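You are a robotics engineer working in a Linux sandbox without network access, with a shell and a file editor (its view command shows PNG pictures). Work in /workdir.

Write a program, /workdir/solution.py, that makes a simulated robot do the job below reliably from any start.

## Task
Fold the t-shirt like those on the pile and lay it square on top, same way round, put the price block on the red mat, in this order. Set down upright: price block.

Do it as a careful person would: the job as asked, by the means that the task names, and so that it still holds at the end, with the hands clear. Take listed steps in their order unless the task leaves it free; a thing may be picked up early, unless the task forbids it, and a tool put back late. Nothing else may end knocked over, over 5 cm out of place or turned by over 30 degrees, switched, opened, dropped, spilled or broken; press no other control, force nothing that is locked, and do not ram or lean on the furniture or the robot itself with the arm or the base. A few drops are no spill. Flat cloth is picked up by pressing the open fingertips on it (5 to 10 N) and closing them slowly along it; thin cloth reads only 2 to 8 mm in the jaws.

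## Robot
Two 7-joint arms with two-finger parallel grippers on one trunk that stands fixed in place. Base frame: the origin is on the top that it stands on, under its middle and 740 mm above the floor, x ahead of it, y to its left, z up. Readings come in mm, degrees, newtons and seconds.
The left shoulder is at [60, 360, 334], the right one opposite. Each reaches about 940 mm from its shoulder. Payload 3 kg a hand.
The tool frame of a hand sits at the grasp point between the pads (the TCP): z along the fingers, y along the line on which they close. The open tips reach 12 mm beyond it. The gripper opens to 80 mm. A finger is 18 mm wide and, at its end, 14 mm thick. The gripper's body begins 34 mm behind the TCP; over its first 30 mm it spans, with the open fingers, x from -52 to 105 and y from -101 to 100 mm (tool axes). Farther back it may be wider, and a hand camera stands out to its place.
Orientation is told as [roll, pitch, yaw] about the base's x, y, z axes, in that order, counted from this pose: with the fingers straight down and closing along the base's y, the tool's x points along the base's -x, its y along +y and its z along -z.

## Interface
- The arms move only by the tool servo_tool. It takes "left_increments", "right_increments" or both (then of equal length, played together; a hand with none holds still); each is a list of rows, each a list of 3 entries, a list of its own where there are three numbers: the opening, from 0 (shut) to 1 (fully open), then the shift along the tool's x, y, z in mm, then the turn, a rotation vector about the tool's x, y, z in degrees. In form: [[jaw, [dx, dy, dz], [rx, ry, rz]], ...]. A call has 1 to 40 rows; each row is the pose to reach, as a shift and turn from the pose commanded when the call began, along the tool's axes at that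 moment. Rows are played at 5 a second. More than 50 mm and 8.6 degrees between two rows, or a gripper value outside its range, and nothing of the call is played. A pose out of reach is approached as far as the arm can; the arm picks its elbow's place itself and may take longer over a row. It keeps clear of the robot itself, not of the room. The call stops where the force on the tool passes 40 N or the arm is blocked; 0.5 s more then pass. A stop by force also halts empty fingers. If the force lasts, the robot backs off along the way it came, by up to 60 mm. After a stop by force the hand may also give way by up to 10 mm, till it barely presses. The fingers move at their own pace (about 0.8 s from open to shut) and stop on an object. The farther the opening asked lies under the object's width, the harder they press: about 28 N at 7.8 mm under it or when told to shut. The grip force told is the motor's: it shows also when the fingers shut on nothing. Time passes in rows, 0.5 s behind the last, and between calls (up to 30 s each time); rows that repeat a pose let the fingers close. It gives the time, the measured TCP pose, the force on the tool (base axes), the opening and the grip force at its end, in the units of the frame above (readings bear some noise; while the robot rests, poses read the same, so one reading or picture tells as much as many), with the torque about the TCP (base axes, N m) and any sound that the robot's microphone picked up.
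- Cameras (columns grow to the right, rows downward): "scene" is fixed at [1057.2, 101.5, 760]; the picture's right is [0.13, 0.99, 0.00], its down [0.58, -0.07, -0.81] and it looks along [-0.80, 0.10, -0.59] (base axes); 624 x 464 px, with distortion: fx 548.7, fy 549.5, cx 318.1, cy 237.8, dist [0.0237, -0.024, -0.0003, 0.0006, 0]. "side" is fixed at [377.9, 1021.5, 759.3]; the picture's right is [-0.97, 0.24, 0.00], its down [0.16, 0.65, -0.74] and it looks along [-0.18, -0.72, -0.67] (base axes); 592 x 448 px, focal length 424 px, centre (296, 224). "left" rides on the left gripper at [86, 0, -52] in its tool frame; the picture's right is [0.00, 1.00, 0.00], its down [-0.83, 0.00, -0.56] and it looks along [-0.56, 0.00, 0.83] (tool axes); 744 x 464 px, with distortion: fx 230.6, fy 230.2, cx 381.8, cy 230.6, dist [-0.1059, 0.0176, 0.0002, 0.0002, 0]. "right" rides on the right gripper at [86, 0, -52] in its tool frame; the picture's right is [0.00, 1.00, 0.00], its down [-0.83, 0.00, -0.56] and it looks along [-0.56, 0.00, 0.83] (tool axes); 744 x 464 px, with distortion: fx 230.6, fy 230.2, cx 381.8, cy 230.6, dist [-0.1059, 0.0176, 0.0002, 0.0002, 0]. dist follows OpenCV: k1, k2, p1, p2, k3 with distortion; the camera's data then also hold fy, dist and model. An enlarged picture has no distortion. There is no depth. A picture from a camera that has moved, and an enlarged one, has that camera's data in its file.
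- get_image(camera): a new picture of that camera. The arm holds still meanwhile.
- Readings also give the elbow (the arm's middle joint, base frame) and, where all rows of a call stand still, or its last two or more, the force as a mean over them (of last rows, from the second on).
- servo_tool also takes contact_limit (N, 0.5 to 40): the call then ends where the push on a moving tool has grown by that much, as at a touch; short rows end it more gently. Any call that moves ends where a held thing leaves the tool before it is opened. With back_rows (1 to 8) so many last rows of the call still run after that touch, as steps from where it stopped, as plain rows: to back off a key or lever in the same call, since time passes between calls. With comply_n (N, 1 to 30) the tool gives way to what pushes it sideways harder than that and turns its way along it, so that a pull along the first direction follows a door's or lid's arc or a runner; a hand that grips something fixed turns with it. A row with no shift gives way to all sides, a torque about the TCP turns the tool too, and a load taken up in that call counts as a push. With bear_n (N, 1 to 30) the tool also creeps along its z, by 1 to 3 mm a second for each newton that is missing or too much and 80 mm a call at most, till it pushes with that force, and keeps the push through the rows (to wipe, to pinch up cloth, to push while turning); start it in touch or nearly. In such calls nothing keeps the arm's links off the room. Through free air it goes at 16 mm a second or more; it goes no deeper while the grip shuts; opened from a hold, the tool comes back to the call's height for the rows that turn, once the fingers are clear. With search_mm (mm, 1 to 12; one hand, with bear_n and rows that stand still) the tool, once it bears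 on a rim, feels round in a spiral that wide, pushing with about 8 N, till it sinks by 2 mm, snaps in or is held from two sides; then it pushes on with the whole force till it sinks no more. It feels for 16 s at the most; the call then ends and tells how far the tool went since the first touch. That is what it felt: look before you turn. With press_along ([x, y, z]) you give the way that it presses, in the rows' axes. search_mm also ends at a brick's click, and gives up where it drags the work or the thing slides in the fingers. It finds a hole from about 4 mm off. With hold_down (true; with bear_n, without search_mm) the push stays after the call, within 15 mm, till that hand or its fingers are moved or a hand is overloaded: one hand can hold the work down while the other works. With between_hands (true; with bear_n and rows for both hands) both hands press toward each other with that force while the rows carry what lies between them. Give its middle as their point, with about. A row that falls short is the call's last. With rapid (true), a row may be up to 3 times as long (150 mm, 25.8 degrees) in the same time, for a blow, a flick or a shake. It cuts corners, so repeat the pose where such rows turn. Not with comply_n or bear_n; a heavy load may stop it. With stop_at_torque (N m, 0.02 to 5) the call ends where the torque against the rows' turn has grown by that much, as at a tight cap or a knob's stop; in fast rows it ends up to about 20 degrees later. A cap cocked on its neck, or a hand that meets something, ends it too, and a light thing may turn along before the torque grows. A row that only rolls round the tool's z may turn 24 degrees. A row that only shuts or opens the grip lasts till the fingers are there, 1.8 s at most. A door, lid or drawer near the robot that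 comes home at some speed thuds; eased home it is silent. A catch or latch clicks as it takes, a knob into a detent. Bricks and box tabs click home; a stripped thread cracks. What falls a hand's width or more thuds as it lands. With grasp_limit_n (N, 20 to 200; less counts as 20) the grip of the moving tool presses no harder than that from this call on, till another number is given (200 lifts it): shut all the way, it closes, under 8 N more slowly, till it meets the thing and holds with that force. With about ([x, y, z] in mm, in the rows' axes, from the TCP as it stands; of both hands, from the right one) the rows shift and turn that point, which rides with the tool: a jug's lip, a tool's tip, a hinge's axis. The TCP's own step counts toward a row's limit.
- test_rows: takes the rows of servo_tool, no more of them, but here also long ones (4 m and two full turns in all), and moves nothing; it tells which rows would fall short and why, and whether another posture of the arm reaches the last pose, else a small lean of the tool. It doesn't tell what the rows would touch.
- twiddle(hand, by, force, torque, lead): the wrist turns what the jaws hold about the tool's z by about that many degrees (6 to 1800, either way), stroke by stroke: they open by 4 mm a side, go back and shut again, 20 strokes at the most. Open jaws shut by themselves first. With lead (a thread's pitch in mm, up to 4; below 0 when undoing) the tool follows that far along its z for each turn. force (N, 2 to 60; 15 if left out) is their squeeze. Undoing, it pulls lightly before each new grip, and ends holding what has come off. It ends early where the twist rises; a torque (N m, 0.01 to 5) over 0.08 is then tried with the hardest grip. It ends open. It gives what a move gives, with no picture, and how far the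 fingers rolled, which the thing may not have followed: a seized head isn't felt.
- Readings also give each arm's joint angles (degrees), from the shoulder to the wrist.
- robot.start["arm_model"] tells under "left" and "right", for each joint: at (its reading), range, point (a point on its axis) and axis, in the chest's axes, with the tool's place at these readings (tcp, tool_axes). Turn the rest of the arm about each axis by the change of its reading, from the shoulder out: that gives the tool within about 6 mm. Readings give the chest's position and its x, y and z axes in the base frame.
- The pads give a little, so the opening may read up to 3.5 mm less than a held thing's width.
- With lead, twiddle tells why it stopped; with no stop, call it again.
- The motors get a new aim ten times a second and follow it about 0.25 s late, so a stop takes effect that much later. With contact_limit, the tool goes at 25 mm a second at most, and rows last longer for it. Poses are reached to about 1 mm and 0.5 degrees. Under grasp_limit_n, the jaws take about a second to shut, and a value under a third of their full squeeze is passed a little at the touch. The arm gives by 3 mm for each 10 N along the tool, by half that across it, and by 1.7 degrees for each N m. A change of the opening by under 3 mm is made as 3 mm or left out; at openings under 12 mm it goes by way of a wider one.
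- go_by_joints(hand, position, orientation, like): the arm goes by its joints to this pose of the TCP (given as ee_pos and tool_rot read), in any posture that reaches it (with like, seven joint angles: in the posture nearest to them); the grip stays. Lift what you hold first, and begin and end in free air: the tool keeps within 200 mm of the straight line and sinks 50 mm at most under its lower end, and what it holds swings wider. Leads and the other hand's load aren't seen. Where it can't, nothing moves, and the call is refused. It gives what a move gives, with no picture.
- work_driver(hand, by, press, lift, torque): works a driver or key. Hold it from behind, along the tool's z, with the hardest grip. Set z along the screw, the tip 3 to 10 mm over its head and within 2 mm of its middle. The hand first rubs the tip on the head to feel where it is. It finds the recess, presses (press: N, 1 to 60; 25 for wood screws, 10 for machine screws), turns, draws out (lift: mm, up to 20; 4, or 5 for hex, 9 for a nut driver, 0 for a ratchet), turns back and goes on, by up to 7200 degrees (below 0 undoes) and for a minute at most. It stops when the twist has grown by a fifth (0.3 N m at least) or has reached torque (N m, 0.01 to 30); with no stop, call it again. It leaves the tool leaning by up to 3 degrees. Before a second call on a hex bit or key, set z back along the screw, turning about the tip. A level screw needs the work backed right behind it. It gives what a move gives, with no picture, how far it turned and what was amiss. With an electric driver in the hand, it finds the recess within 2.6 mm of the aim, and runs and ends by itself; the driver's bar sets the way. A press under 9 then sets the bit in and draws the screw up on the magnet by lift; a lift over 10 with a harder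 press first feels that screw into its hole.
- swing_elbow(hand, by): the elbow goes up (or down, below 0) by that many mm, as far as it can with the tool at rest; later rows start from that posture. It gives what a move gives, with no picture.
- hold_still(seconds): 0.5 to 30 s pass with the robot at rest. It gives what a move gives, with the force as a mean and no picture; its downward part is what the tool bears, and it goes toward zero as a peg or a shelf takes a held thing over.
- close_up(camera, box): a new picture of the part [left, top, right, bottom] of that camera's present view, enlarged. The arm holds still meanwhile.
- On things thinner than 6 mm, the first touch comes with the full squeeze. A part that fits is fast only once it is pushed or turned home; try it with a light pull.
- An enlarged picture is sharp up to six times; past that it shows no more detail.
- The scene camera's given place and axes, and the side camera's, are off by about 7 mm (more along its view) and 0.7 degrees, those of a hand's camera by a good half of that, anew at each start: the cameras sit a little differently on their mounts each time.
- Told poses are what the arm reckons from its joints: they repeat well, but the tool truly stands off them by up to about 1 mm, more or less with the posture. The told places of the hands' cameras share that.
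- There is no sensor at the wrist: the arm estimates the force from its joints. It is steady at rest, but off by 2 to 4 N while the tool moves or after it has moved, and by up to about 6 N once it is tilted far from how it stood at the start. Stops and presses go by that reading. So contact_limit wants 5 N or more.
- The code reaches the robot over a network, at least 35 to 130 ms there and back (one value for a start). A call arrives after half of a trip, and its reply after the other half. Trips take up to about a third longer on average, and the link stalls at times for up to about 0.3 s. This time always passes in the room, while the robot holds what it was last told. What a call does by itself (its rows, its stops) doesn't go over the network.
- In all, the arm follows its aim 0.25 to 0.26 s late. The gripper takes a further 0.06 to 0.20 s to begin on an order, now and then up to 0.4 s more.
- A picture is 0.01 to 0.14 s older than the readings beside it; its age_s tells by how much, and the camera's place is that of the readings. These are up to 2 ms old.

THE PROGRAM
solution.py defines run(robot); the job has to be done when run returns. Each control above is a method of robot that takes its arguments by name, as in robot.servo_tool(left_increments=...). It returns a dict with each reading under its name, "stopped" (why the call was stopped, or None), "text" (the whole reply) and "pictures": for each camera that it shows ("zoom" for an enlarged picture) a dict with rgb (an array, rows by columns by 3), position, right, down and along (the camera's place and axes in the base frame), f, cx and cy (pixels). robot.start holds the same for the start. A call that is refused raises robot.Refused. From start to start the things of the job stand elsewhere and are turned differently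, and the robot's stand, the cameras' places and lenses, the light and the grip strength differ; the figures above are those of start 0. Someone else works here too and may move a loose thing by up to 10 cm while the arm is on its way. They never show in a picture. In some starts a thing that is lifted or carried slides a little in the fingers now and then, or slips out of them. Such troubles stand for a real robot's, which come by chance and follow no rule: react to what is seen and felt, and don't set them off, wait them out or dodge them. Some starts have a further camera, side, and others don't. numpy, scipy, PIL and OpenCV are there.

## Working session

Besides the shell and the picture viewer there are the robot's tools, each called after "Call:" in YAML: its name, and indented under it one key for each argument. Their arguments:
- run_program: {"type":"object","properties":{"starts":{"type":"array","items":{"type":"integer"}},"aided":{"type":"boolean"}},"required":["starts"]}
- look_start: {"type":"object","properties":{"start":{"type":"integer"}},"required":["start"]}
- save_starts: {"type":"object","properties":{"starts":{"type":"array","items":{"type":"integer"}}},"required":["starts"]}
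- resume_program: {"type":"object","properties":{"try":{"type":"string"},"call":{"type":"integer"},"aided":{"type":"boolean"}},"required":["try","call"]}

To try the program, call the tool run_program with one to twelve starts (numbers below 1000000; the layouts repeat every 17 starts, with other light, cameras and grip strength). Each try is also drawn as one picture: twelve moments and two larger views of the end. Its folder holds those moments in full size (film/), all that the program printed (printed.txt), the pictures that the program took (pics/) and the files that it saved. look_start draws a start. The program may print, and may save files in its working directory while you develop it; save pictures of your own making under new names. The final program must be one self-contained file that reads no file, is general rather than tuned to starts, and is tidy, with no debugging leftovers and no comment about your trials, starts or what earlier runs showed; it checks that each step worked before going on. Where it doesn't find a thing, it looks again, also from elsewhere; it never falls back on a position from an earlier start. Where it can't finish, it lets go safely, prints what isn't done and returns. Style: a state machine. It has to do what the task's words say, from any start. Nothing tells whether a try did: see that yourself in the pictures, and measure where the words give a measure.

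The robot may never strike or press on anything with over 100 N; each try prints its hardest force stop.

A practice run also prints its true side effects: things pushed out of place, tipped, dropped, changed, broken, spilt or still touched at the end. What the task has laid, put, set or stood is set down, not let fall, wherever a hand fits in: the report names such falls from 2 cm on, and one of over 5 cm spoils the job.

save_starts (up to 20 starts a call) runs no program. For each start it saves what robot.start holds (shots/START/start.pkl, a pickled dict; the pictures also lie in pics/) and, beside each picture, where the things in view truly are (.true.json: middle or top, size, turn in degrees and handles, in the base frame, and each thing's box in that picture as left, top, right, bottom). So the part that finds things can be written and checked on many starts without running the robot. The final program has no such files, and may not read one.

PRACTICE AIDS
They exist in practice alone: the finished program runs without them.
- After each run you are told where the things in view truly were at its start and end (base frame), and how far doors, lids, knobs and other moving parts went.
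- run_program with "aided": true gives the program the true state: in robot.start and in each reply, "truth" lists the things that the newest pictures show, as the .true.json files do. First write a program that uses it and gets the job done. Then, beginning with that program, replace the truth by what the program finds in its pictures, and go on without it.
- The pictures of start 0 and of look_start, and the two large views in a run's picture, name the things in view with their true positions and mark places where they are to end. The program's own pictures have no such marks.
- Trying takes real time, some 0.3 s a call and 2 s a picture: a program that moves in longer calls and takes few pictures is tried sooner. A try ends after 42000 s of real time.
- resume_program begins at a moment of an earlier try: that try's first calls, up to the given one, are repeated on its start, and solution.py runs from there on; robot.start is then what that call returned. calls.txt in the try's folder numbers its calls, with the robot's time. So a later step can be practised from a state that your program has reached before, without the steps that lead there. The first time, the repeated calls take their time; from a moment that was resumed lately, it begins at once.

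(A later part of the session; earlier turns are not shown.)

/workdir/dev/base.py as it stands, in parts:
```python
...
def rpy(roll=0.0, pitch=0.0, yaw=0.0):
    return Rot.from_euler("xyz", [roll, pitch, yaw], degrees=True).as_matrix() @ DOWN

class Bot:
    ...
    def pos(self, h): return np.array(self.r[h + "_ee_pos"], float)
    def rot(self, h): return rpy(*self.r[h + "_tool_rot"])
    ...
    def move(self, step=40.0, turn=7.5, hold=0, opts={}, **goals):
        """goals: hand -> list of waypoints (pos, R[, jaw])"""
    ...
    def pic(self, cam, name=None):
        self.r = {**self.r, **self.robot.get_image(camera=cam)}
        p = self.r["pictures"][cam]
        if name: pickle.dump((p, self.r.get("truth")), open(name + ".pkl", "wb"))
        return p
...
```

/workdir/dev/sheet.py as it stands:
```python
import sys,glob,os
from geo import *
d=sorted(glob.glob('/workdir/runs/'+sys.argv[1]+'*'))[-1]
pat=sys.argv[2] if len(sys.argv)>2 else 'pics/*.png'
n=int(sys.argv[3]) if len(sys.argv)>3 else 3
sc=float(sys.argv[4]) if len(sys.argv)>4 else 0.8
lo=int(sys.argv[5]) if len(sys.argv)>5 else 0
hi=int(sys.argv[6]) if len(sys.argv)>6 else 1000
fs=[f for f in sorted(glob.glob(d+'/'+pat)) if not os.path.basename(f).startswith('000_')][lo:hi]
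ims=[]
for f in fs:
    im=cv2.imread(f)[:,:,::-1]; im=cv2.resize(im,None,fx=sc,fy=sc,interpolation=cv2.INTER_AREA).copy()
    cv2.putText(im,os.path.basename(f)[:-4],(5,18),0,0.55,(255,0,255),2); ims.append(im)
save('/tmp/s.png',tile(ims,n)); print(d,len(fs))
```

Call:
run_program:
  starts: [0,17,34,51]
  aided: true

```text
start 0: the program ran to its end; ended at 42 s after 20 calls; force stops 0; side effects: shop tee on the floor; pressed on back wall far with the arm or base; picture: runs/005_start0/film.png
truly, at the start (base frame, mm): yellow t-shirt middle [233.0, -87.0, 26.0], its own corners (two of the hem, then the upper outer ends) [[215.0, -82.0, 1.0], [254.0, -136.0, 1.0], [279.0, -170.0, 5.0], [161.0, -20.0, 1.0]], the middle of its top edge [244.0, -201.0, 1.0], 24% lying open; price block middle [302.0, 683.0, 18.0], turned -17.0 degrees; red mat top [347.0, 515.0, 3.0], turned 90.0 degrees
truly, at the end (base frame, mm): yellow t-shirt middle [469.0, 152.0, -722.0], its own corners (two of the hem, then the upper outer ends) [[360.0, 101.0, -730.0], [357.0, 244.0, -738.0], [409.0, 134.0, -739.0], [593.0, 103.0, -739.0]], the middle of its top edge [476.0, 51.0, -726.0], 28% lying open; price block middle [302.0, 683.0, 18.0], turned -17.0 degrees; red mat top [347.0, 515.0, 3.0], turned 90.0 degrees
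'r', [330.3, -350.9, 299.9], [-0.3, -75.2, 90.2], 'F', [-2.6, -1.8, 1.0], 'gap', 79.9, 0.0)
{'name': 'yellow t-shirt', 'centre': [319.0, -26.0, 429.0], 'corners': [[364.0, -84.0, 268.0], [385.0, 53.0, 283.0], [232.0, 26.0, 402.0], [309.0, -91.0, 238.0]], 'top_z': 659.0, 'own_corners': [[265.0, 17.0, 369.0], [390.0, -4.0, 217.0], [297.0, -75.0, 224.0], [305.0, -6.0, 620.0]], 'lies_open': 0.12, 'neck': [263.0, 14.0, 445.0]}
air t 24.0 stop None ('l', [303.7, -2.7, 644.8], [-0.2, 0.1, -60.0], 'F', [-0.6, -0.6, 0.7], 'gap', 4.1, 28.1) ('r', [307.1, -212.6, 272.8], [0.0, -75.0, 90.4], 'F', [-3.2, -1.2, 1.4], 'gap', 0.0, 21.7)
{'name': 'yellow t-shirt', 'centre': [315.0, -26.0, 429.0], 'corners': [[357.0, -83.0, 267.0], [374.0, 56.0, 290.0], [231.0, 30.0, 403.0], [301.0, -90.0, 238.0]], 'top_z': 659.0, 'own_corners': [[262.0, 19.0, 370.0], [383.0, -7.0, 216.0], [289.0, -74.0, 224.0], [305.0, -6.0, 620.0]], 'lies_open': 0.12, 'neck': [262.0, 16.0, 447.0]}
 t 29.0 stop None ('l', [480.1, 175.1, 420.3], [-0.1, 0.0, 0.0], 'F', [1.5, -0.5, 0.7], 'gap', 4.1, 27.8) ('r', [480.0, -174.4, 420.0], [-0.1, -0.1, -0.2], 'F', [0.7, 0.8, 1.5], 'gap', 0.0, 21.7)
{'name': 'yellow t-shirt', 'centre': [508.0, 174.0, 203.0], 'corners': [[581.0, 179.0, 42.0], [475.0, 271.0, 57.0], [415.0, 132.0, 176.0], [570.0, 135.0, 11.0]], 'top_z': 436.0, 'own_corners': [[444.0, 148.0, 144.0], [528.0, 249.0, -8.0], [535.0, 130.0, -2.0], [484.0, 175.0, 395.0]], 'lies_open': 0.12, 'neck': [443.0, 150.0, 220.0]}
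 t 35.5 stop None ('l', [200.9, 155.4, 29.2], [-0.2, -0.1, -0.1], 'F', [-0.7, 1.9, 1.6], 'gap', 4.1, 28.1) ('r', [198.3, -155.7, 31.2], [-0.1, -0.1, -0.2], 'F', [-0.1, 0.2, 0.8], 'gap', 0.0, 21.7)
{'name': 'yellow t-shirt', 'centre': [394.0, 161.0, -31.0], 'corners': [[456.0, 285.0, -144.0], [188.0, 168.0, 9.0], [174.0, 151.0, 29.0], [464.0, 47.0, -60.0]], 'top_z': 46.0, 'own_corners': [[454.0, 112.0, -51.0], [449.0, 243.0, -189.0], [476.0, 125.0, -182.0], [206.0, 156.0, 4.0]], 'lies_open': 0.25, 'neck': [425.0, 112.0, 6.0]}
STOPPED stopped in row 3 (right hand): the arm was blocked; the commanded pose is now the measured one
{'name': 'yellow t-shirt', 'centre': [469.0, 152.0, -722.0], 'corners': [[622.0, 154.0, -733.0], [375.0, 268.0, -721.0], [360.0, 101.0, -730.0], [503.0, 21.0, -738.0]], 'top_z': -676.0, 'own_corners': [[360.0, 101.0, -730.0], [357.0, 244.0, -738.0], [409.0, 134.0, -739.0], [593.0, 103.0, -739.0]], 'lies_open': 0.28, 'neck': [476.0, 51.0, -726.0]}
real 461.8616135120392

start 17: the program ran to its end; ended at 27 s after 13 calls; force stops 0; side effects: shop tee is still touched; picture: runs/005_start17/film.png
truly, at the start (base frame, mm): yellow t-shirt middle [233.0, -87.0, 26.0], its own corners (two of the hem, then the upper outer ends) [[215.0, -82.0, 1.0], [254.0, -136.0, 1.0], [279.0, -170.0, 5.0], [161.0, -20.0, 1.0]], the middle of its top edge [244.0, -201.0, 1.0], 24% lying open; price block middle [302.0, 683.0, 18.0], turned -17.0 degrees; red mat top [347.0, 515.0, 3.0], turned 90.0 degrees; folded yellow t-shirt middle [92.0, 570.0, 52.0], turned 102.0 degrees; folded yellow t-shirt middle [86.0, 571.0, 31.0], turned 104.0 degrees; folded yellow t-shirt middle [81.0, 563.0, 10.0], turned 101.0 degrees
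truly, at the end (base frame, mm): yellow t-shirt middle [314.0, -114.0, 345.0], its own corners (two of the hem, then the upper outer ends) [[252.0, -74.0, 286.0], [385.0, -86.0, 132.0], [287.0, -153.0, 141.0], [301.0, -95.0, 542.0]], the middle of its top edge [254.0, -86.0, 363.0], 12% lying open; price block middle [302.0, 683.0, 18.0], turned -17.0 degrees; red mat top [347.0, 515.0, 3.0], turned 90.0 degrees
b
touch t 8.6 stop None ('l', [150.4, -20.3, 16.1], [0.5, -0.2, -60.0], 'F', [1.7, 0.5, 5.1], 'gap', 40.1, 0.4) ('r', [329.8, -299.6, 299.7], [0.0, 0.0, 0.0], 'F', [0.0, 0.2, -0.9], 'gap', 79.9, 0.1)
closed t 10.7 stop None ('l', [150.4, -20.3, 16.2], [-0.5, 0.2, -60.0], 'F', [2.0, -0.9, 8.1], 'gap', 4.1, 45.0) ('r', [329.8, -299.6, 299.7], [0.0, 0.0, 0.0], 'F', [0.0, 0.3, -0.9], 'gap', 79.9, 0.1)
 t 17.0 stop None ('l', [299.7, 0.5, 646.6], [-0.3, 0.3, -59.9], 'F', [1.1, 0.6, -0.8], 'gap', 4.1, 44.8) ('r', [329.8, -350.2, 299.5], [-0.2, -74.7, 90.0], 'F', [-2.0, 3.1, -3.7], 'gap', 79.9, 0.2)
{'name': 'yellow t-shirt', 'centre': [318.0, -23.0, 434.0], 'corners': [[374.0, -91.0, 285.0], [378.0, 60.0, 279.0], [221.0, 18.0, 411.0], [328.0, -94.0, 272.0]], 'top_z': 662.0, 'own_corners': [[257.0, 17.0, 373.0], [393.0, 10.0, 222.0], [295.0, -63.0, 230.0], [302.0, -3.0, 631.0]], 'lies_open': 0.13, 'neck': [258.0, 4.0, 451.0]}
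{'name': 'yellow t-shirt', 'centre': [313.0, -119.0, 346.0], 'corners': [[363.0, -191.0, 195.0], [364.0, -39.0, 194.0], [218.0, -73.0, 323.0], [307.0, -193.0, 167.0]], 'top_z': 574.0, 'own_corners': [[253.0, -75.0, 285.0], [384.0, -97.0, 131.0], [283.0, -167.0, 142.0], [301.0, -96.0, 542.0]], 'lies_open': 0.13, 'neck': [254.0, -87.0, 363.0]}
{'name': 'yellow t-shirt', 'centre': [314.0, -114.0, 345.0], 'corners': [[367.0, -181.0, 194.0], [368.0, -30.0, 196.0], [217.0, -72.0, 324.0], [320.0, -185.0, 182.0]], 'top_z': 573.0, 'own_corners': [[252.0, -74.0, 286.0], [385.0, -87.0, 132.0], [287.0, -154.0, 141.0], [301.0, -95.0, 542.0]], 'lies_open': 0.12, 'neck': [254.0, -87.0, 363.0]}
real 320.03272438049316

start 34: the program crashed; ended at 11 s after 4 calls; force stops 0; side effects: pressed on back wall far with the arm or base; picture: runs/005_start34/film.png
truly, at the start (base frame, mm): yellow t-shirt middle [233.0, -87.0, 26.0], its own corners (two of the hem, then the upper outer ends) [[215.0, -82.0, 1.0], [254.0, -136.0, 1.0], [279.0, -170.0, 5.0], [161.0, -20.0, 1.0]], the middle of its top edge [244.0, -201.0, 1.0], 24% lying open; price block middle [302.0, 684.0, 18.0], turned -17.0 degrees; red mat top [347.0, 515.0, 3.0], turned 90.0 degrees; folded yellow t-shirt middle [92.0, 570.0, 52.0], turned 102.0 degrees; folded yellow t-shirt middle [85.0, 571.0, 31.0], turned 104.0 degrees; folded yellow t-shirt middle [81.0, 563.0, 10.0], turned 101.0 degrees
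truly, at the end (base frame, mm): yellow t-shirt middle [233.0, -87.0, 26.0], its own corners (two of the hem, then the upper outer ends) [[215.0, -82.0, 1.0], [254.0, -136.0, 1.0], [279.0, -170.0, 5.0], [161.0, -20.0, 1.0]], the middle of its top edge [244.0, -201.0, 1.0], 24% lying open; price block middle [302.0, 684.0, 18.0], turned -17.0 degrees; red mat top [347.0, 515.0, 3.0], turned 90.0 degrees; folded yellow t-shirt middle [92.0, 570.0, 52.0], turned 102.0 degrees; folded yellow t-shirt middle [85.0, 571.0, 31.0], turned 104.0 degrees; folded yellow t-shirt middle [81.0, 563.0, 10.0], turned 101.0 degrees
c
STOPPED stopped in row 9 (left hand): the arm was blocked; the commanded pose is now the measured one
STOPPED stopped in row 1 (left hand): the arm was blocked (forearm on something outside); the commanded pose is now the measured one
STOPPED stopped in row 2 (left hand): the arm was blocked (forearm on something outside); the commanded pose is now the measured one
touch t 10.6 stop stopped in row 2 (left hand): the arm was blocked (forearm on something outside); the commanded pose is now the measured one ('l', [209.2, 506.0, 301.7], [0.8, 0.8, 2.7], 'F', [0.9, 0.0, -1.4], 'gap', 40.0, 0.0) ('r', [432.5, -102.9, 322.8], [0.2, -0.4, 0.1], 'F', [0.0, -1.1, -0.6], 'gap', 40.0, 0.1)
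Traceback (most recent call last):
  File "solution.py", line 91, in run
    b.pinch({"left":([150,-20],rpy(0,0,0)),"right":([275,-195],rpy(0,0,0))}, jaw=0.5)
    ~~~~~~~^^^^^^^^^^^^^^^^^^^^^^^^^^^^^^^^^^^^^^^^^^^^^^^^^^^^^^^^^^^^^^^^^^^^^^^^^^
  File "solution.py", line 77, in pinch
    self.play({h:[(jaw*(1-i/rows),np.array([p[0],p[1],z+0.1*(i%2)]),R) for i in range(1,rows+1)]+[(0,np.array([p[0],p[1],z]),R)] for h,(p,R) in hands.items()})
    ~~~~~~~~~^^^^^^^^^^^^^^^^^^^^^^^^^^^^^^^^^^^^^^^^^^^^^^^^^^^^^^^^^^^^^^^^^^^^^^^^^^^^^^^^^^^^^^^^^^^^^^^^^^^^^^^^^^^^^^^^^^^^^^^^^^^^^^^^^^^^^^^^^^^^^^^^^^
  File "solution.py", line 36, in play
    self.r = self.robot.servo_tool(**args, **kw)
             ~~~~~~~~~~~~~~~~~~~~~^^^^^^^^^^^^^^
Refused: row 1 steps farther than a row can; nothing moved

start 51: the program ran to its end; ended at 44 s after 20 calls; force stops 0; side effects: none; picture: runs/005_start51/film.png
truly, at the start (base frame, mm): yellow t-shirt middle [233.0, -87.0, 26.0], its own corners (two of the hem, then the upper outer ends) [[215.0, -82.0, 1.0], [254.0, -136.0, 1.0], [279.0, -170.0, 5.0], [161.0, -20.0, 1.0]], the middle of its top edge [244.0, -201.0, 1.0], 24% lying open; price block middle [302.0, 684.0, 18.0], turned -17.0 degrees; red mat top [347.0, 515.0, 3.0], turned 90.0 degrees; folded yellow t-shirt middle [92.0, 570.0, 52.0], turned 102.0 degrees; folded yellow t-shirt middle [85.0, 571.0, 31.0], turned 104.0 degrees; folded yellow t-shirt middle [81.0, 563.0, 10.0], turned 101.0 degrees
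truly, at the end (base frame, mm): yellow t-shirt middle [308.0, 16.0, 8.0], its own corners (two of the hem, then the upper outer ends) [[420.0, 1.0, 14.0], [185.0, -208.0, 3.0], [442.0, -107.0, -61.0], [213.0, 169.0, 1.0]], the middle of its top edge [403.0, 137.0, 4.0], 48% lying open; price block middle [302.0, 684.0, 18.0], turned -17.0 degrees; red mat top [347.0, 515.0, 3.0], turned 90.0 degrees; folded yellow t-shirt middle [92.0, 570.0, 52.0], turned 102.0 degrees; folded yellow t-shirt middle [81.0, 563.0, 10.0], turned 101.0 degrees; folded yellow t-shirt middle [85.0, 571.0, 31.0], turned 104.0 degrees
.6, 1.3, 0.0], 'gap', 80.0, 0.0)
 t 23.4 stop None ('l', [299.3, -0.7, 648.8], [0.0, 0.0, -59.6], 'F', [-2.3, 0.4, 0.4], 'gap', 5.4, 6.2) ('r', [329.6, -349.5, 299.2], [-0.2, -75.2, 90.3], 'F', [2.1, 0.4, 2.8], 'gap', 80.0, 0.1)
{'name': 'yellow t-shirt', 'centre': [310.0, -24.0, 433.0], 'corners': [[351.0, -98.0, 278.0], [367.0, 56.0, 284.0], [211.0, 23.0, 412.0], [310.0, -97.0, 270.0]], 'top_z': 663.0, 'own_corners': [[251.0, 20.0, 374.0], [386.0, 0.0, 220.0], [283.0, -61.0, 228.0], [300.0, -6.0, 625.0]], 'lies_open': 0.12, 'neck': [249.0, 10.0, 452.0]}
air t 28.8 stop None ('l', [299.3, -0.9, 648.6], [0.0, 0.0, -59.6], 'F', [-2.5, 0.4, 0.4], 'gap', 5.4, 5.4) ('r', [389.0, 1.3, 244.9], [-0.4, -74.5, 90.3], 'F', [1.2, -0.2, 0.6], 'gap', 3.4, 4.8)
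{'name': 'yellow t-shirt', 'centre': [313.0, -15.0, 433.0], 'corners': [[395.0, -16.0, 282.0], [363.0, 66.0, 293.0], [215.0, 12.0, 408.0], [233.0, -51.0, 350.0]], 'top_z': 663.0, 'own_corners': [[249.0, 15.0, 374.0], [382.0, -5.0, 219.0], [281.0, -35.0, 229.0], [300.0, -6.0, 625.0]], 'lies_open': 0.11, 'neck': [251.0, 1.0, 449.0]}
 t 34.0 stop None ('l', [479.8, 188.9, 419.0], [0.0, 0.2, -0.5], 'F', [-0.5, 0.4, 1.2], 'gap', 5.4, 5.3) ('r', [480.1, -190.4, 419.5], [0.1, 0.2, -0.2], 'F', [0.1, 3.1, -0.7], 'gap', 2.8, 40.2)
{'name': 'yellow t-shirt', 'centre': [491.0, 12.0, 321.0], 'corners': [[495.0, -197.0, 395.0], [502.0, 190.0, 420.0], [451.0, 195.0, 416.0], [459.0, -197.0, 417.0]], 'top_z': 442.0, 'own_corners': [[506.0, -7.0, 215.0], [455.0, -186.0, 417.0], [470.0, -114.0, 132.0], [484.0, 187.0, 395.0]], 'lies_open': 0.18, 'neck': [489.0, 117.0, 230.0]}
 t 39.6 stop None ('l', [199.5, 168.0, 30.3], [-0.1, 0.2, -0.4], 'F', [-0.5, -0.4, 1.8], 'gap', 5.4, 5.7) ('r', [200.3, -170.8, 29.7], [0.2, 0.1, -0.2], 'F', [-0.7, 2.1, 2.5], 'gap', 2.8, 39.9)
{'name': 'yellow t-shirt', 'centre': [307.0, 16.0, 9.0], 'corners': [[441.0, -123.0, -10.0], [449.0, 110.0, -9.0], [172.0, 177.0, 27.0], [179.0, -177.0, 27.0]], 'top_z': 52.0, 'own_corners': [[420.0, 1.0, 15.0], [175.0, -166.0, 27.0], [443.0, -107.0, -60.0], [205.0, 170.0, 6.0]], 'lies_open': 0.46, 'neck': [402.0, 136.0, 7.0]}
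{'name': 'yellow t-shirt', 'centre': [308.0, 16.0, 8.0], 'corners': [[440.0, -123.0, -10.0], [449.0, 110.0, -10.0], [186.0, 185.0, 8.0], [185.0, -208.0, 3.0]], 'top_z': 45.0, 'own_corners': [[420.0, 1.0, 14.0], [185.0, -208.0, 3.0], [442.0, -107.0, -61.0], [213.0, 169.0, 1.0]], 'lies_open': 0.48, 'neck': [403.0, 137.0, 4.0]}
real 477.7956461906433
```

```bash
cd /workdir; ls runs
```

```text
002_start0
003_start0
005_start0
005_start17
005_start34
005_start51
```

```bash
cd /workdir/dev; python3 sheet.py 005_start51 'pics/*.png' 3 0.8; cp /tmp/s.png /tmp/s1.png; python3 sheet.py 005_start0 'film/*.png' 4 0.7; cat ../runs/005_start0/printed.txt | cut -c1-330 | grep -v "^{"; cat ../runs/005_start0/calls.txt;  cat ../runs/005_start51/printed.txt | cut -c1-330 | grep -v "^{"; cat ../runs/005_start51/calls.txt
```

```text
/workdir/runs/005_start51 8
/workdir/runs/005_start0 12
a
touch t 7.1 stop None ('l', [150.7, -19.9, 16.7], [-0.1, 0.1, -60.0], 'F', [-3.1, 0.2, 8.4], 'gap', 40.0, 0.2) ('r', [329.6, -299.2, 299.5], [0.0, 0.0, 0.0], 'F', [-0.6, -0.7, 1.2], 'gap', 79.9, 0.1)
closed t 14.4 stop None ('l', [150.7, -20.1, 16.5], [0.1, -0.5, -60.1], 'F', [1.8, 1.7, 14.6], 'gap', 8.1, 6.9) ('r', [329.5, -299.2, 299.5], [0.0, 0.0, 0.0], 'F', [-0.7, -0.7, 1.2], 'gap', 79.9, 0.0)
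 t 20.0 stop None ('l', [303.7, -2.7, 644.8], [-0.2, 0.1, -60.0], 'F', [-1.4, -0.2, 1.9], 'gap', 4.1, 27.5) ('r', [330.3, -350.9, 299.9], [-0.3, -75.2, 90.2], 'F', [-2.6, -1.8, 1.0], 'gap', 79.9, 0.0)
air t 24.0 stop None ('l', [303.7, -2.7, 644.8], [-0.2, 0.1, -60.0], 'F', [-0.6, -0.6, 0.7], 'gap', 4.1, 28.1) ('r', [307.1, -212.6, 272.8], [0.0, -75.0, 90.4], 'F', [-3.2, -1.2, 1.4], 'gap', 0.0, 21.7)
 t 29.0 stop None ('l', [480.1, 175.1, 420.3], [-0.1, 0.0, 0.0], 'F', [1.5, -0.5, 0.7], 'gap', 4.1, 27.8) ('r', [480.0, -174.4, 420.0], [-0.1, -0.1, -0.2], 'F', [0.7, 0.8, 1.5], 'gap', 0.0, 21.7)
 t 35.5 stop None ('l', [200.9, 155.4, 29.2], [-0.2, -0.1, -0.1], 'F', [-0.7, 1.9, 1.6], 'gap', 4.1, 28.1) ('r', [198.3, -155.7, 31.2], [-0.1, -0.1, -0.2], 'F', [-0.1, 0.2, 0.8], 'gap', 0.0, 21.7)
STOPPED stopped in row 3 (right hand): the arm was blocked; the commanded pose is now the measured one
real 461.8616135120392
1 3.0 s servo_tool
2 6.0 s servo_tool
3 7.1 s servo_tool
4 14.4 s servo_tool
5 20.0 s servo_tool
6 20.1 s get_image
7 20.1 s get_image
8 22.7 s servo_tool
9 22.7 s get_image
10 24.0 s servo_tool
11 24.0 s get_image
12 29.0 s servo_tool
13 29.1 s get_image
14 29.1 s get_image
15 35.5 s servo_tool
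16 36.8 s servo_tool
17 40.4 s servo_tool
18 42.0 s servo_tool
19 42.0 s get_image
20 42.1 s close_up
d
touch t 8.2 stop None ('l', [150.3, -20.3, 15.7], [0.2, 0.0, -60.0], 'F', [-2.0, 1.0, 5.4], 'gap', 40.0, 0.1) ('r', [329.9, -300.1, 300.5], [0.0, 0.0, 0.0], 'F', [-0.7, 1.3, 0.0], 'gap', 80.0, 0.1)
closed t 16.1 stop None ('l', [150.1, -20.6, 15.5], [-0.4, -0.1, -60.0], 'F', [-0.4, 0.0, 8.3], 'gap', 5.9, 7.7) ('r', [329.9, -300.1, 300.5], [0.0, 0.0, 0.0], 'F', [-0.6, 1.3, 0.0], 'gap', 80.0, 0.0)
 t 23.4 stop None ('l', [299.3, -0.7, 648.8], [0.0, 0.0, -59.6], 'F', [-2.3, 0.4, 0.4], 'gap', 5.4, 6.2) ('r', [329.6, -349.5, 299.2], [-0.2, -75.2, 90.3], 'F', [2.1, 0.4, 2.8], 'gap', 80.0, 0.1)
air t 28.8 stop None ('l', [299.3, -0.9, 648.6], [0.0, 0.0, -59.6], 'F', [-2.5, 0.4, 0.4], 'gap', 5.4, 5.4) ('r', [389.0, 1.3, 244.9], [-0.4, -74.5, 90.3], 'F', [1.2, -0.2, 0.6], 'gap', 3.4, 4.8)
 t 34.0 stop None ('l', [479.8, 188.9, 419.0], [0.0, 0.2, -0.5], 'F', [-0.5, 0.4, 1.2], 'gap', 5.4, 5.3) ('r', [480.1, -190.4, 419.5], [0.1, 0.2, -0.2], 'F', [0.1, 3.1, -0.7], 'gap', 2.8, 40.2)
 t 39.6 stop None ('l', [199.5, 168.0, 30.3], [-0.1, 0.2, -0.4], 'F', [-0.5, -0.4, 1.8], 'gap', 5.4, 5.7) ('r', [200.3, -170.8, 29.7], [0.2, 0.1, -0.2], 'F', [-0.7, 2.1, 2.5], 'gap', 2.8, 39.9)
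real 477.7956461906433
1 3.6 s servo_tool
2 7.1 s servo_tool
3 8.2 s servo_tool
4 16.1 s servo_tool
5 23.4 s servo_tool
6 23.5 s get_image
7 23.6 s get_image
8 27.0 s servo_tool
9 27.2 s get_image
10 28.8 s servo_tool
11 28.9 s get_image
12 34.0 s servo_tool
13 34.2 s get_image
14 34.3 s get_image
15 39.6 s servo_tool
16 41.1 s servo_tool
17 42.2 s servo_tool
18 43.5 s servo_tool
19 43.6 s get_image
20 43.8 s close_up
```

View /tmp/s1.png

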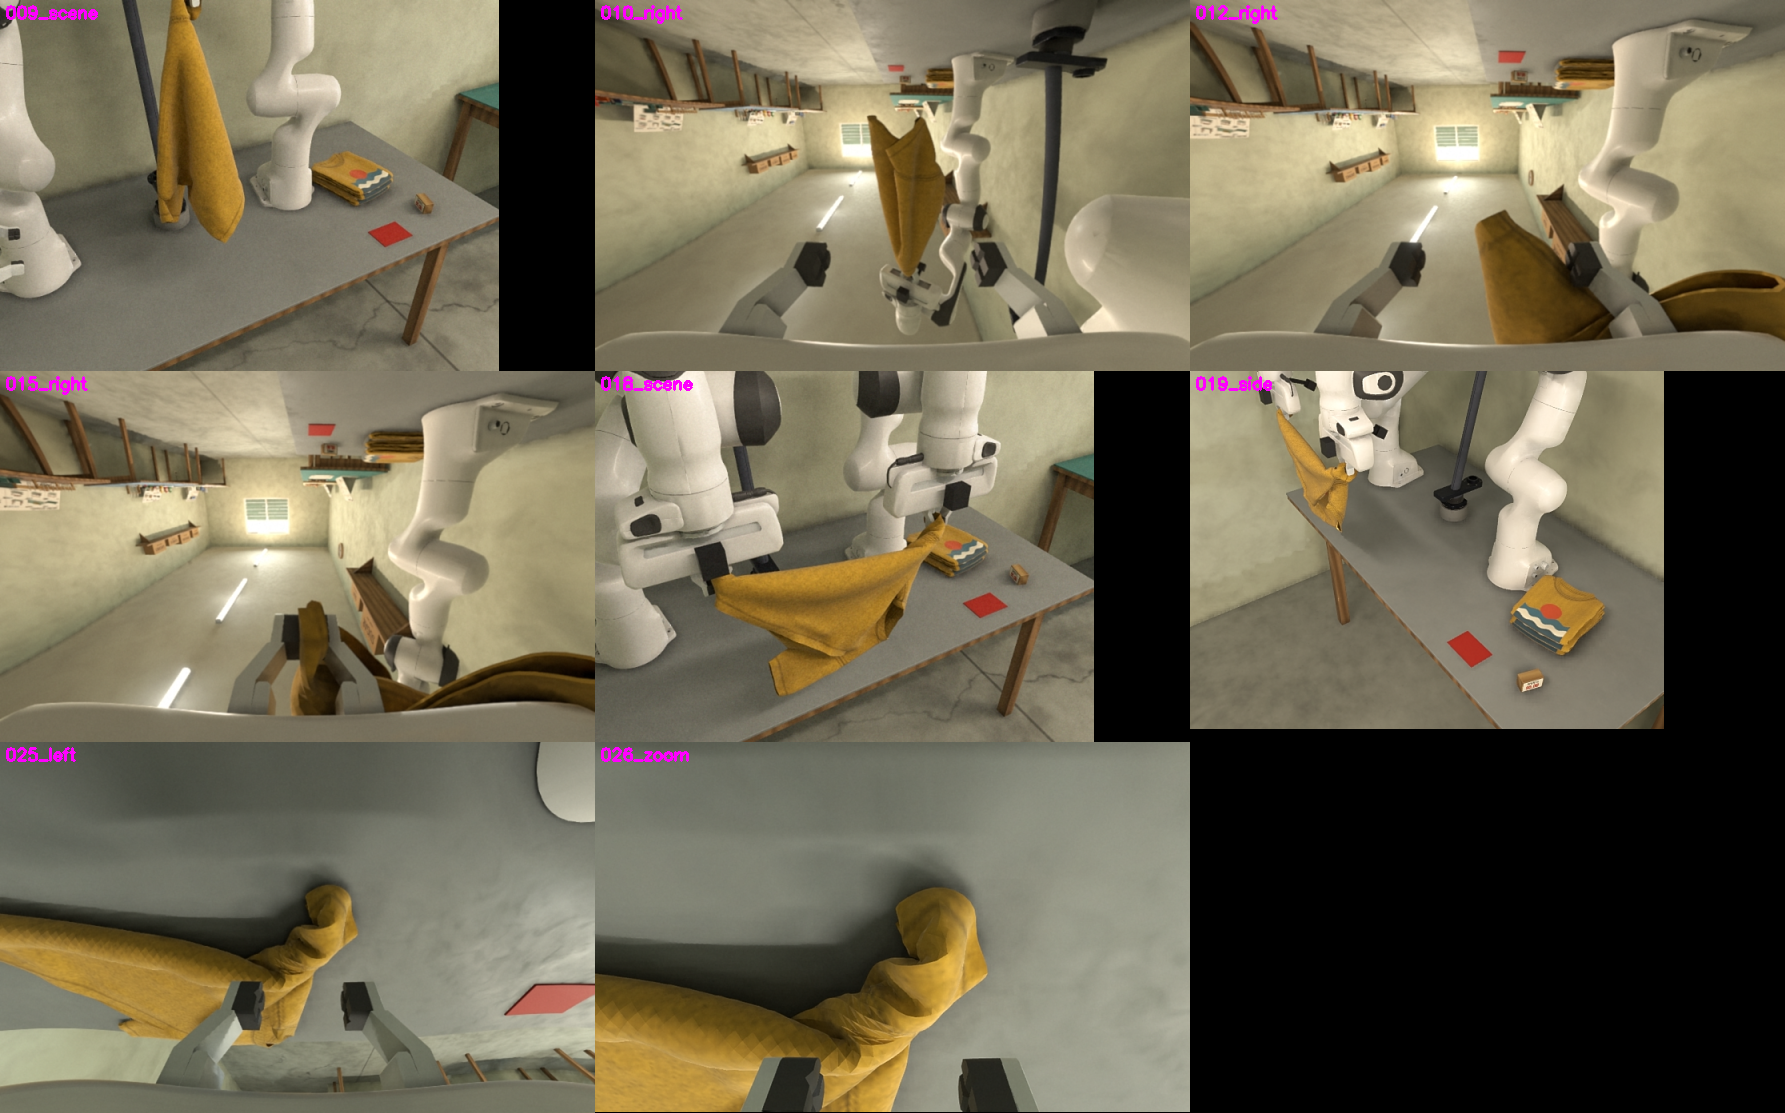

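View /tmp/s.png

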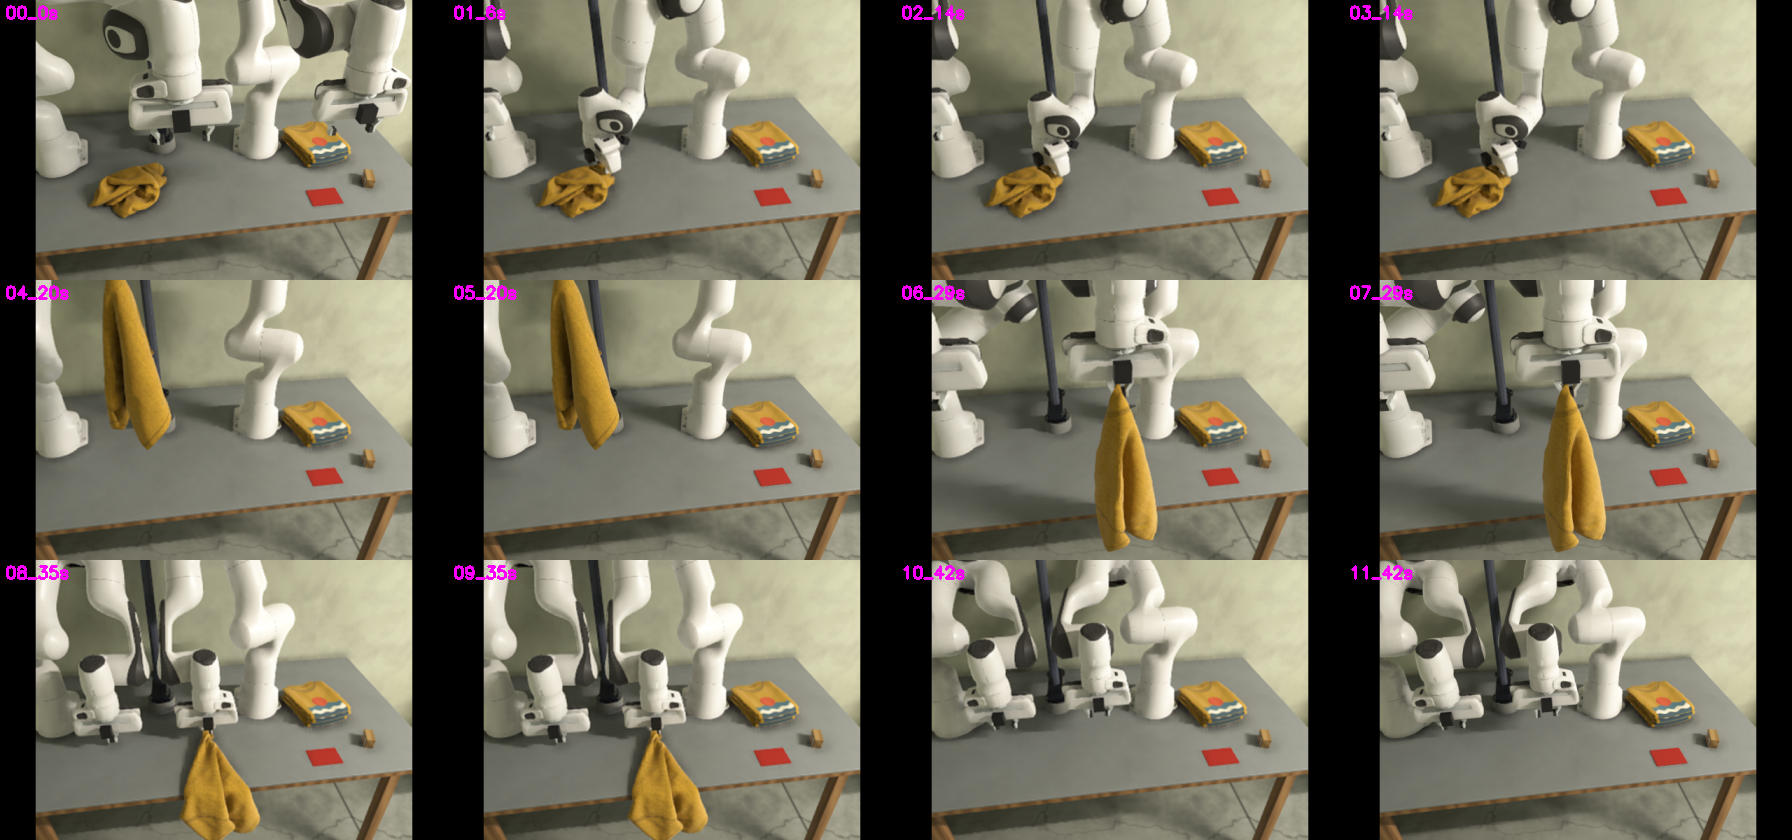

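```bash
cd /workdir && cat >> dev/base.py <<'EOF'

class Logged:
    def __init__(self, robot):
        self._r = robot; self.start = robot.start; self.Refused = robot.Refused; self.log = []
    def __getattr__(self, name):
        def call(**kw):
            r = getattr(self._r, name)(**kw)
            self.log.append((name, kw, {k: v for k, v in r.items() if k != "pictures"}))
            with open("log.pkl", "ab") as f: pickle.dump(self.log[-1], f)
            return r
        return call
EOF
cat > dev/e4.py <<'EOF'
def run(robot):
    robot=Logged(robot)
    b = Bot(robot)
    def go(h,p,R,n=4):
        p0,R0=b.pos(h),b.rot(h); rv=Rot.from_matrix(R0.T@R).as_rotvec()
        for i in range(1,n+1):
            b.move(**{h:(p0+(np.array(p)-p0)*i/n,R0@Rot.from_rotvec(rv*i/n).as_matrix())})
            print(h,b.r["clock"],np.round(p0+(np.array(p)-p0)*i/n),b.r[h+"_ee_pos"],b.r[h+"_tool_rot"],b.r[h+"_joint angles"],b.r[h+"_elbow"])
        print()
    print("start", b.r["left_joint angles"], b.r["right_joint angles"])
    go("right",[480,-250,300],rpy(0,0,0))
    for k in range(3):
        b.r=robot.hold_still(seconds=2); print(b.r["right_joint angles"])
    go("right",[480,-250,300],rpy(0,0,0),2)
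    go("left",[480,300,300],rpy(0,0,0))
    go("left",[400,0,150],rpy(0,0,0))
    go("left",[150,0,150],rpy(0,0,0))
    go("left",[150,100,150],rpy(0,0,0),2)
    go("left",[400,150,150],rpy(0,0,0))
    go("left",[400,150,150],rpy(0,0,-90))
    go("left",[400,150,150],rpy(0,0,0))
    go("left",[400,560,200],rpy(0,0,0))
    go("left",[400,150,200],rpy(0,0,0))
    go("left",[300,0,600],rpy(0,0,0))
    go("left",[300,0,300],rpy(0,34,0))
    b.pic("left"); b.pic("right")
    r=robot.swing_elbow(hand="left",by=-60); b.r=r; print(r["text"][:200], r["left_joint angles"], r["left_elbow"])
    go("left",[400,0,300],rpy(0,34,0))
    r=robot.go_by_joints(hand="left",position=[450,300,300],orientation=[0,0,0],like=[0,0,0,130,0,45,0]); b.r=r; print(r["text"][:200], r["left_joint angles"], r["left_elbow"])
    go("left",[400,0,300],rpy(0,0,0))
    r=robot.test_rows(left_increments=[[1,[200,200,280],[0,0,0]]]); print(r)
    r=robot.test_rows(left_increments=[[1,[100,0,280],[0,0,0]]]); print(r)
    go("left",[450,200,350],rpy(0,0,0),1)
    go("right",[450,-150,350],rpy(0,90,0),2); b.pic("right")
    go("right",[450,-150,350],rpy(0,70,60),2); b.pic("right")
    go("right",[450,-150,350],rpy(0,34,0),2); b.pic("right")
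EOF
cat dev/base.py dev/e4.py > solution.py
```

```text
(no output)
```

Call:
run_program:
  starts: [0]

```text
start 0: the program ran to its end; ended at 88 s after 75 calls; force stops 0; side effects: none; picture: runs/006_start0/film.png
truly, at the start (base frame, mm): yellow t-shirt middle [233.0, -87.0, 26.0], its own corners (two of the hem, then the upper outer ends) [[215.0, -82.0, 1.0], [254.0, -136.0, 1.0], [279.0, -170.0, 5.0], [161.0, -20.0, 1.0]], the middle of its top edge [244.0, -201.0, 1.0], 24% lying open; price block middle [302.0, 683.0, 18.0], turned -17.0 degrees; red mat top [347.0, 515.0, 3.0], turned 90.0 degrees
truly, at the end (base frame, mm): yellow t-shirt middle [233.0, -87.0, 26.0], its own corners (two of the hem, then the upper outer ends) [[215.0, -82.0, 1.0], [254.0, -136.0, 1.0], [279.0, -170.0, 5.0], [161.0, -20.0, 1.0]], the middle of its top edge [244.0, -201.0, 1.0], 24% lying open; price block middle [302.0, 683.0, 18.0], turned -17.0 degrees; red mat top [347.0, 515.0, 3.0], turned 90.0 degrees
-8.9, 175.0, 593.9]
left 65.0 [325.  -0. 300.] [324.6, -0.5, 300.4] [-0.3, 34.1, 0.1] [-51.6, -35.5, 83.7, 120.4, 47.0, 102.0, 14.5] [15.0, 171.0, 595.8]
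left 65.7 [350.  -0. 300.] [350.6, -0.8, 299.9] [-0.3, 34.0, -0.5] [-58.9, -35.7, 88.5, 116.3, 46.4, 102.8, 12.9] [36.1, 161.1, 591.9]
left 66.5 [375.  -0. 300.] [375.0, 0.4, 299.6] [0.3, 34.0, 0.3] [-65.6, -35.9, 92.8, 112.5, 45.7, 103.6, 12.7] [56.9, 154.0, 588.1]
left 67.3 [400.   0. 300.] [400.2, 0.5, 299.9] [-0.2, 34.0, -0.1] [-72.4, -36.6, 96.9, 108.3, 45.7, 104.6, 11.5] [79.0, 148.0, 582.2]

clock: 70.6
left_ee_pos: [450.1, 300.5, 299.8]
left_tool_rot: [0.0, 0.0, 0.3]
left_contact_force: [0.4, 0.1, 0.6]
left_ft_torque: [0.17, -0.11, 0.0]
left_finger_gap: 79.9
left_grip_force: 0.0
left_joi [4.8, -24.7, 3.8, 149.1, 1.9, 55.6, 7.4] [2.2, 359.1, 656.0]
left 71.6 [438. 225. 300.] [437.1, 224.3, 300.3] [0.0, -0.1, -0.1] [9.2, -23.9, 10.3, 148.0, 5.0, 55.6, 15.7] [3.9, 354.0, 655.9]
left 72.6 [425. 150. 300.] [424.7, 150.3, 299.8] [0.2, 0.0, 0.1] [12.7, -20.5, 16.7, 144.6, 6.8, 55.5, 24.6] [19.0, 344.9, 658.0]
left 73.5 [413.  75. 300.] [412.6, 75.1, 300.3] [-0.2, 0.1, 0.2] [15.5, -15.2, 22.7, 139.0, 7.3, 55.2, 33.5] [43.1, 332.0, 659.1]
left 74.6 [400.   0. 300.] [400.3, -0.0, 299.6] [0.0, 0.1, -0.2] [17.7, -7.6, 28.3, 131.4, 4.5, 55.6, 43.1] [77.0, 314.3, 656.9]

{'stopped': None, 'text': 'every row is in reach', 'every row is in reach': '', 'pictures': {}}
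{'stopped': None, 'text': 'every row is in reach', 'every row is in reach': '', 'pictures': {}}
left 77.2 [450. 200. 350.] [449.4, 199.7, 350.1] [0.1, 0.1, 0.0] [9.8, -23.2, 11.5, 139.6, 5.0, 63.5, 18.2] [7.9, 352.0, 656.1]

right 79.0 [ 465. -199.  325.] [465.2, -200.0, 324.8] [0.0, 44.9, 0.1] [-5.8, 9.7, 22.8, 108.2, 9.3, 105.9, 17.1] [191.0, -341.1, 632.9]
right 81.0 [ 450. -150.  350.] [449.6, -149.4, 350.8] [-25.5, 89.8, -25.1] [-3.4, 36.6, 24.9, 86.7, 26.5, 141.7, 36.8] [310.0, -340.0, 543.0]

right 82.6 [ 450. -150.  350.] [450.5, -150.4, 349.2] [16.2, 79.7, 45.9] [1.5, 40.0, 36.5, 78.6, -4.3, 147.5, 15.9] [313.0, -304.1, 532.7]
right 84.1 [ 450. -150.  350.] [449.5, -150.0, 350.1] [0.1, 70.3, 60.1] [-1.0, 33.0, 51.4, 91.2, -33.2, 139.1, -6.1] [276.9, -299.0, 570.9]

right 85.8 [ 450. -150.  350.] [450.0, -149.8, 349.7] [-7.8, 51.9, 23.7] [-10.3, 21.8, 46.8, 96.1, -10.5, 121.4, 13.6] [238.0, -331.0, 605.8]
right 87.5 [ 450. -150.  350.] [450.1, -150.0, 350.4] [0.3, 33.8, 0.1] [-20.2, 1.2, 42.7, 113.1, 12.0, 97.4, 20.9] [141.9, -331.2, 649.0]
```

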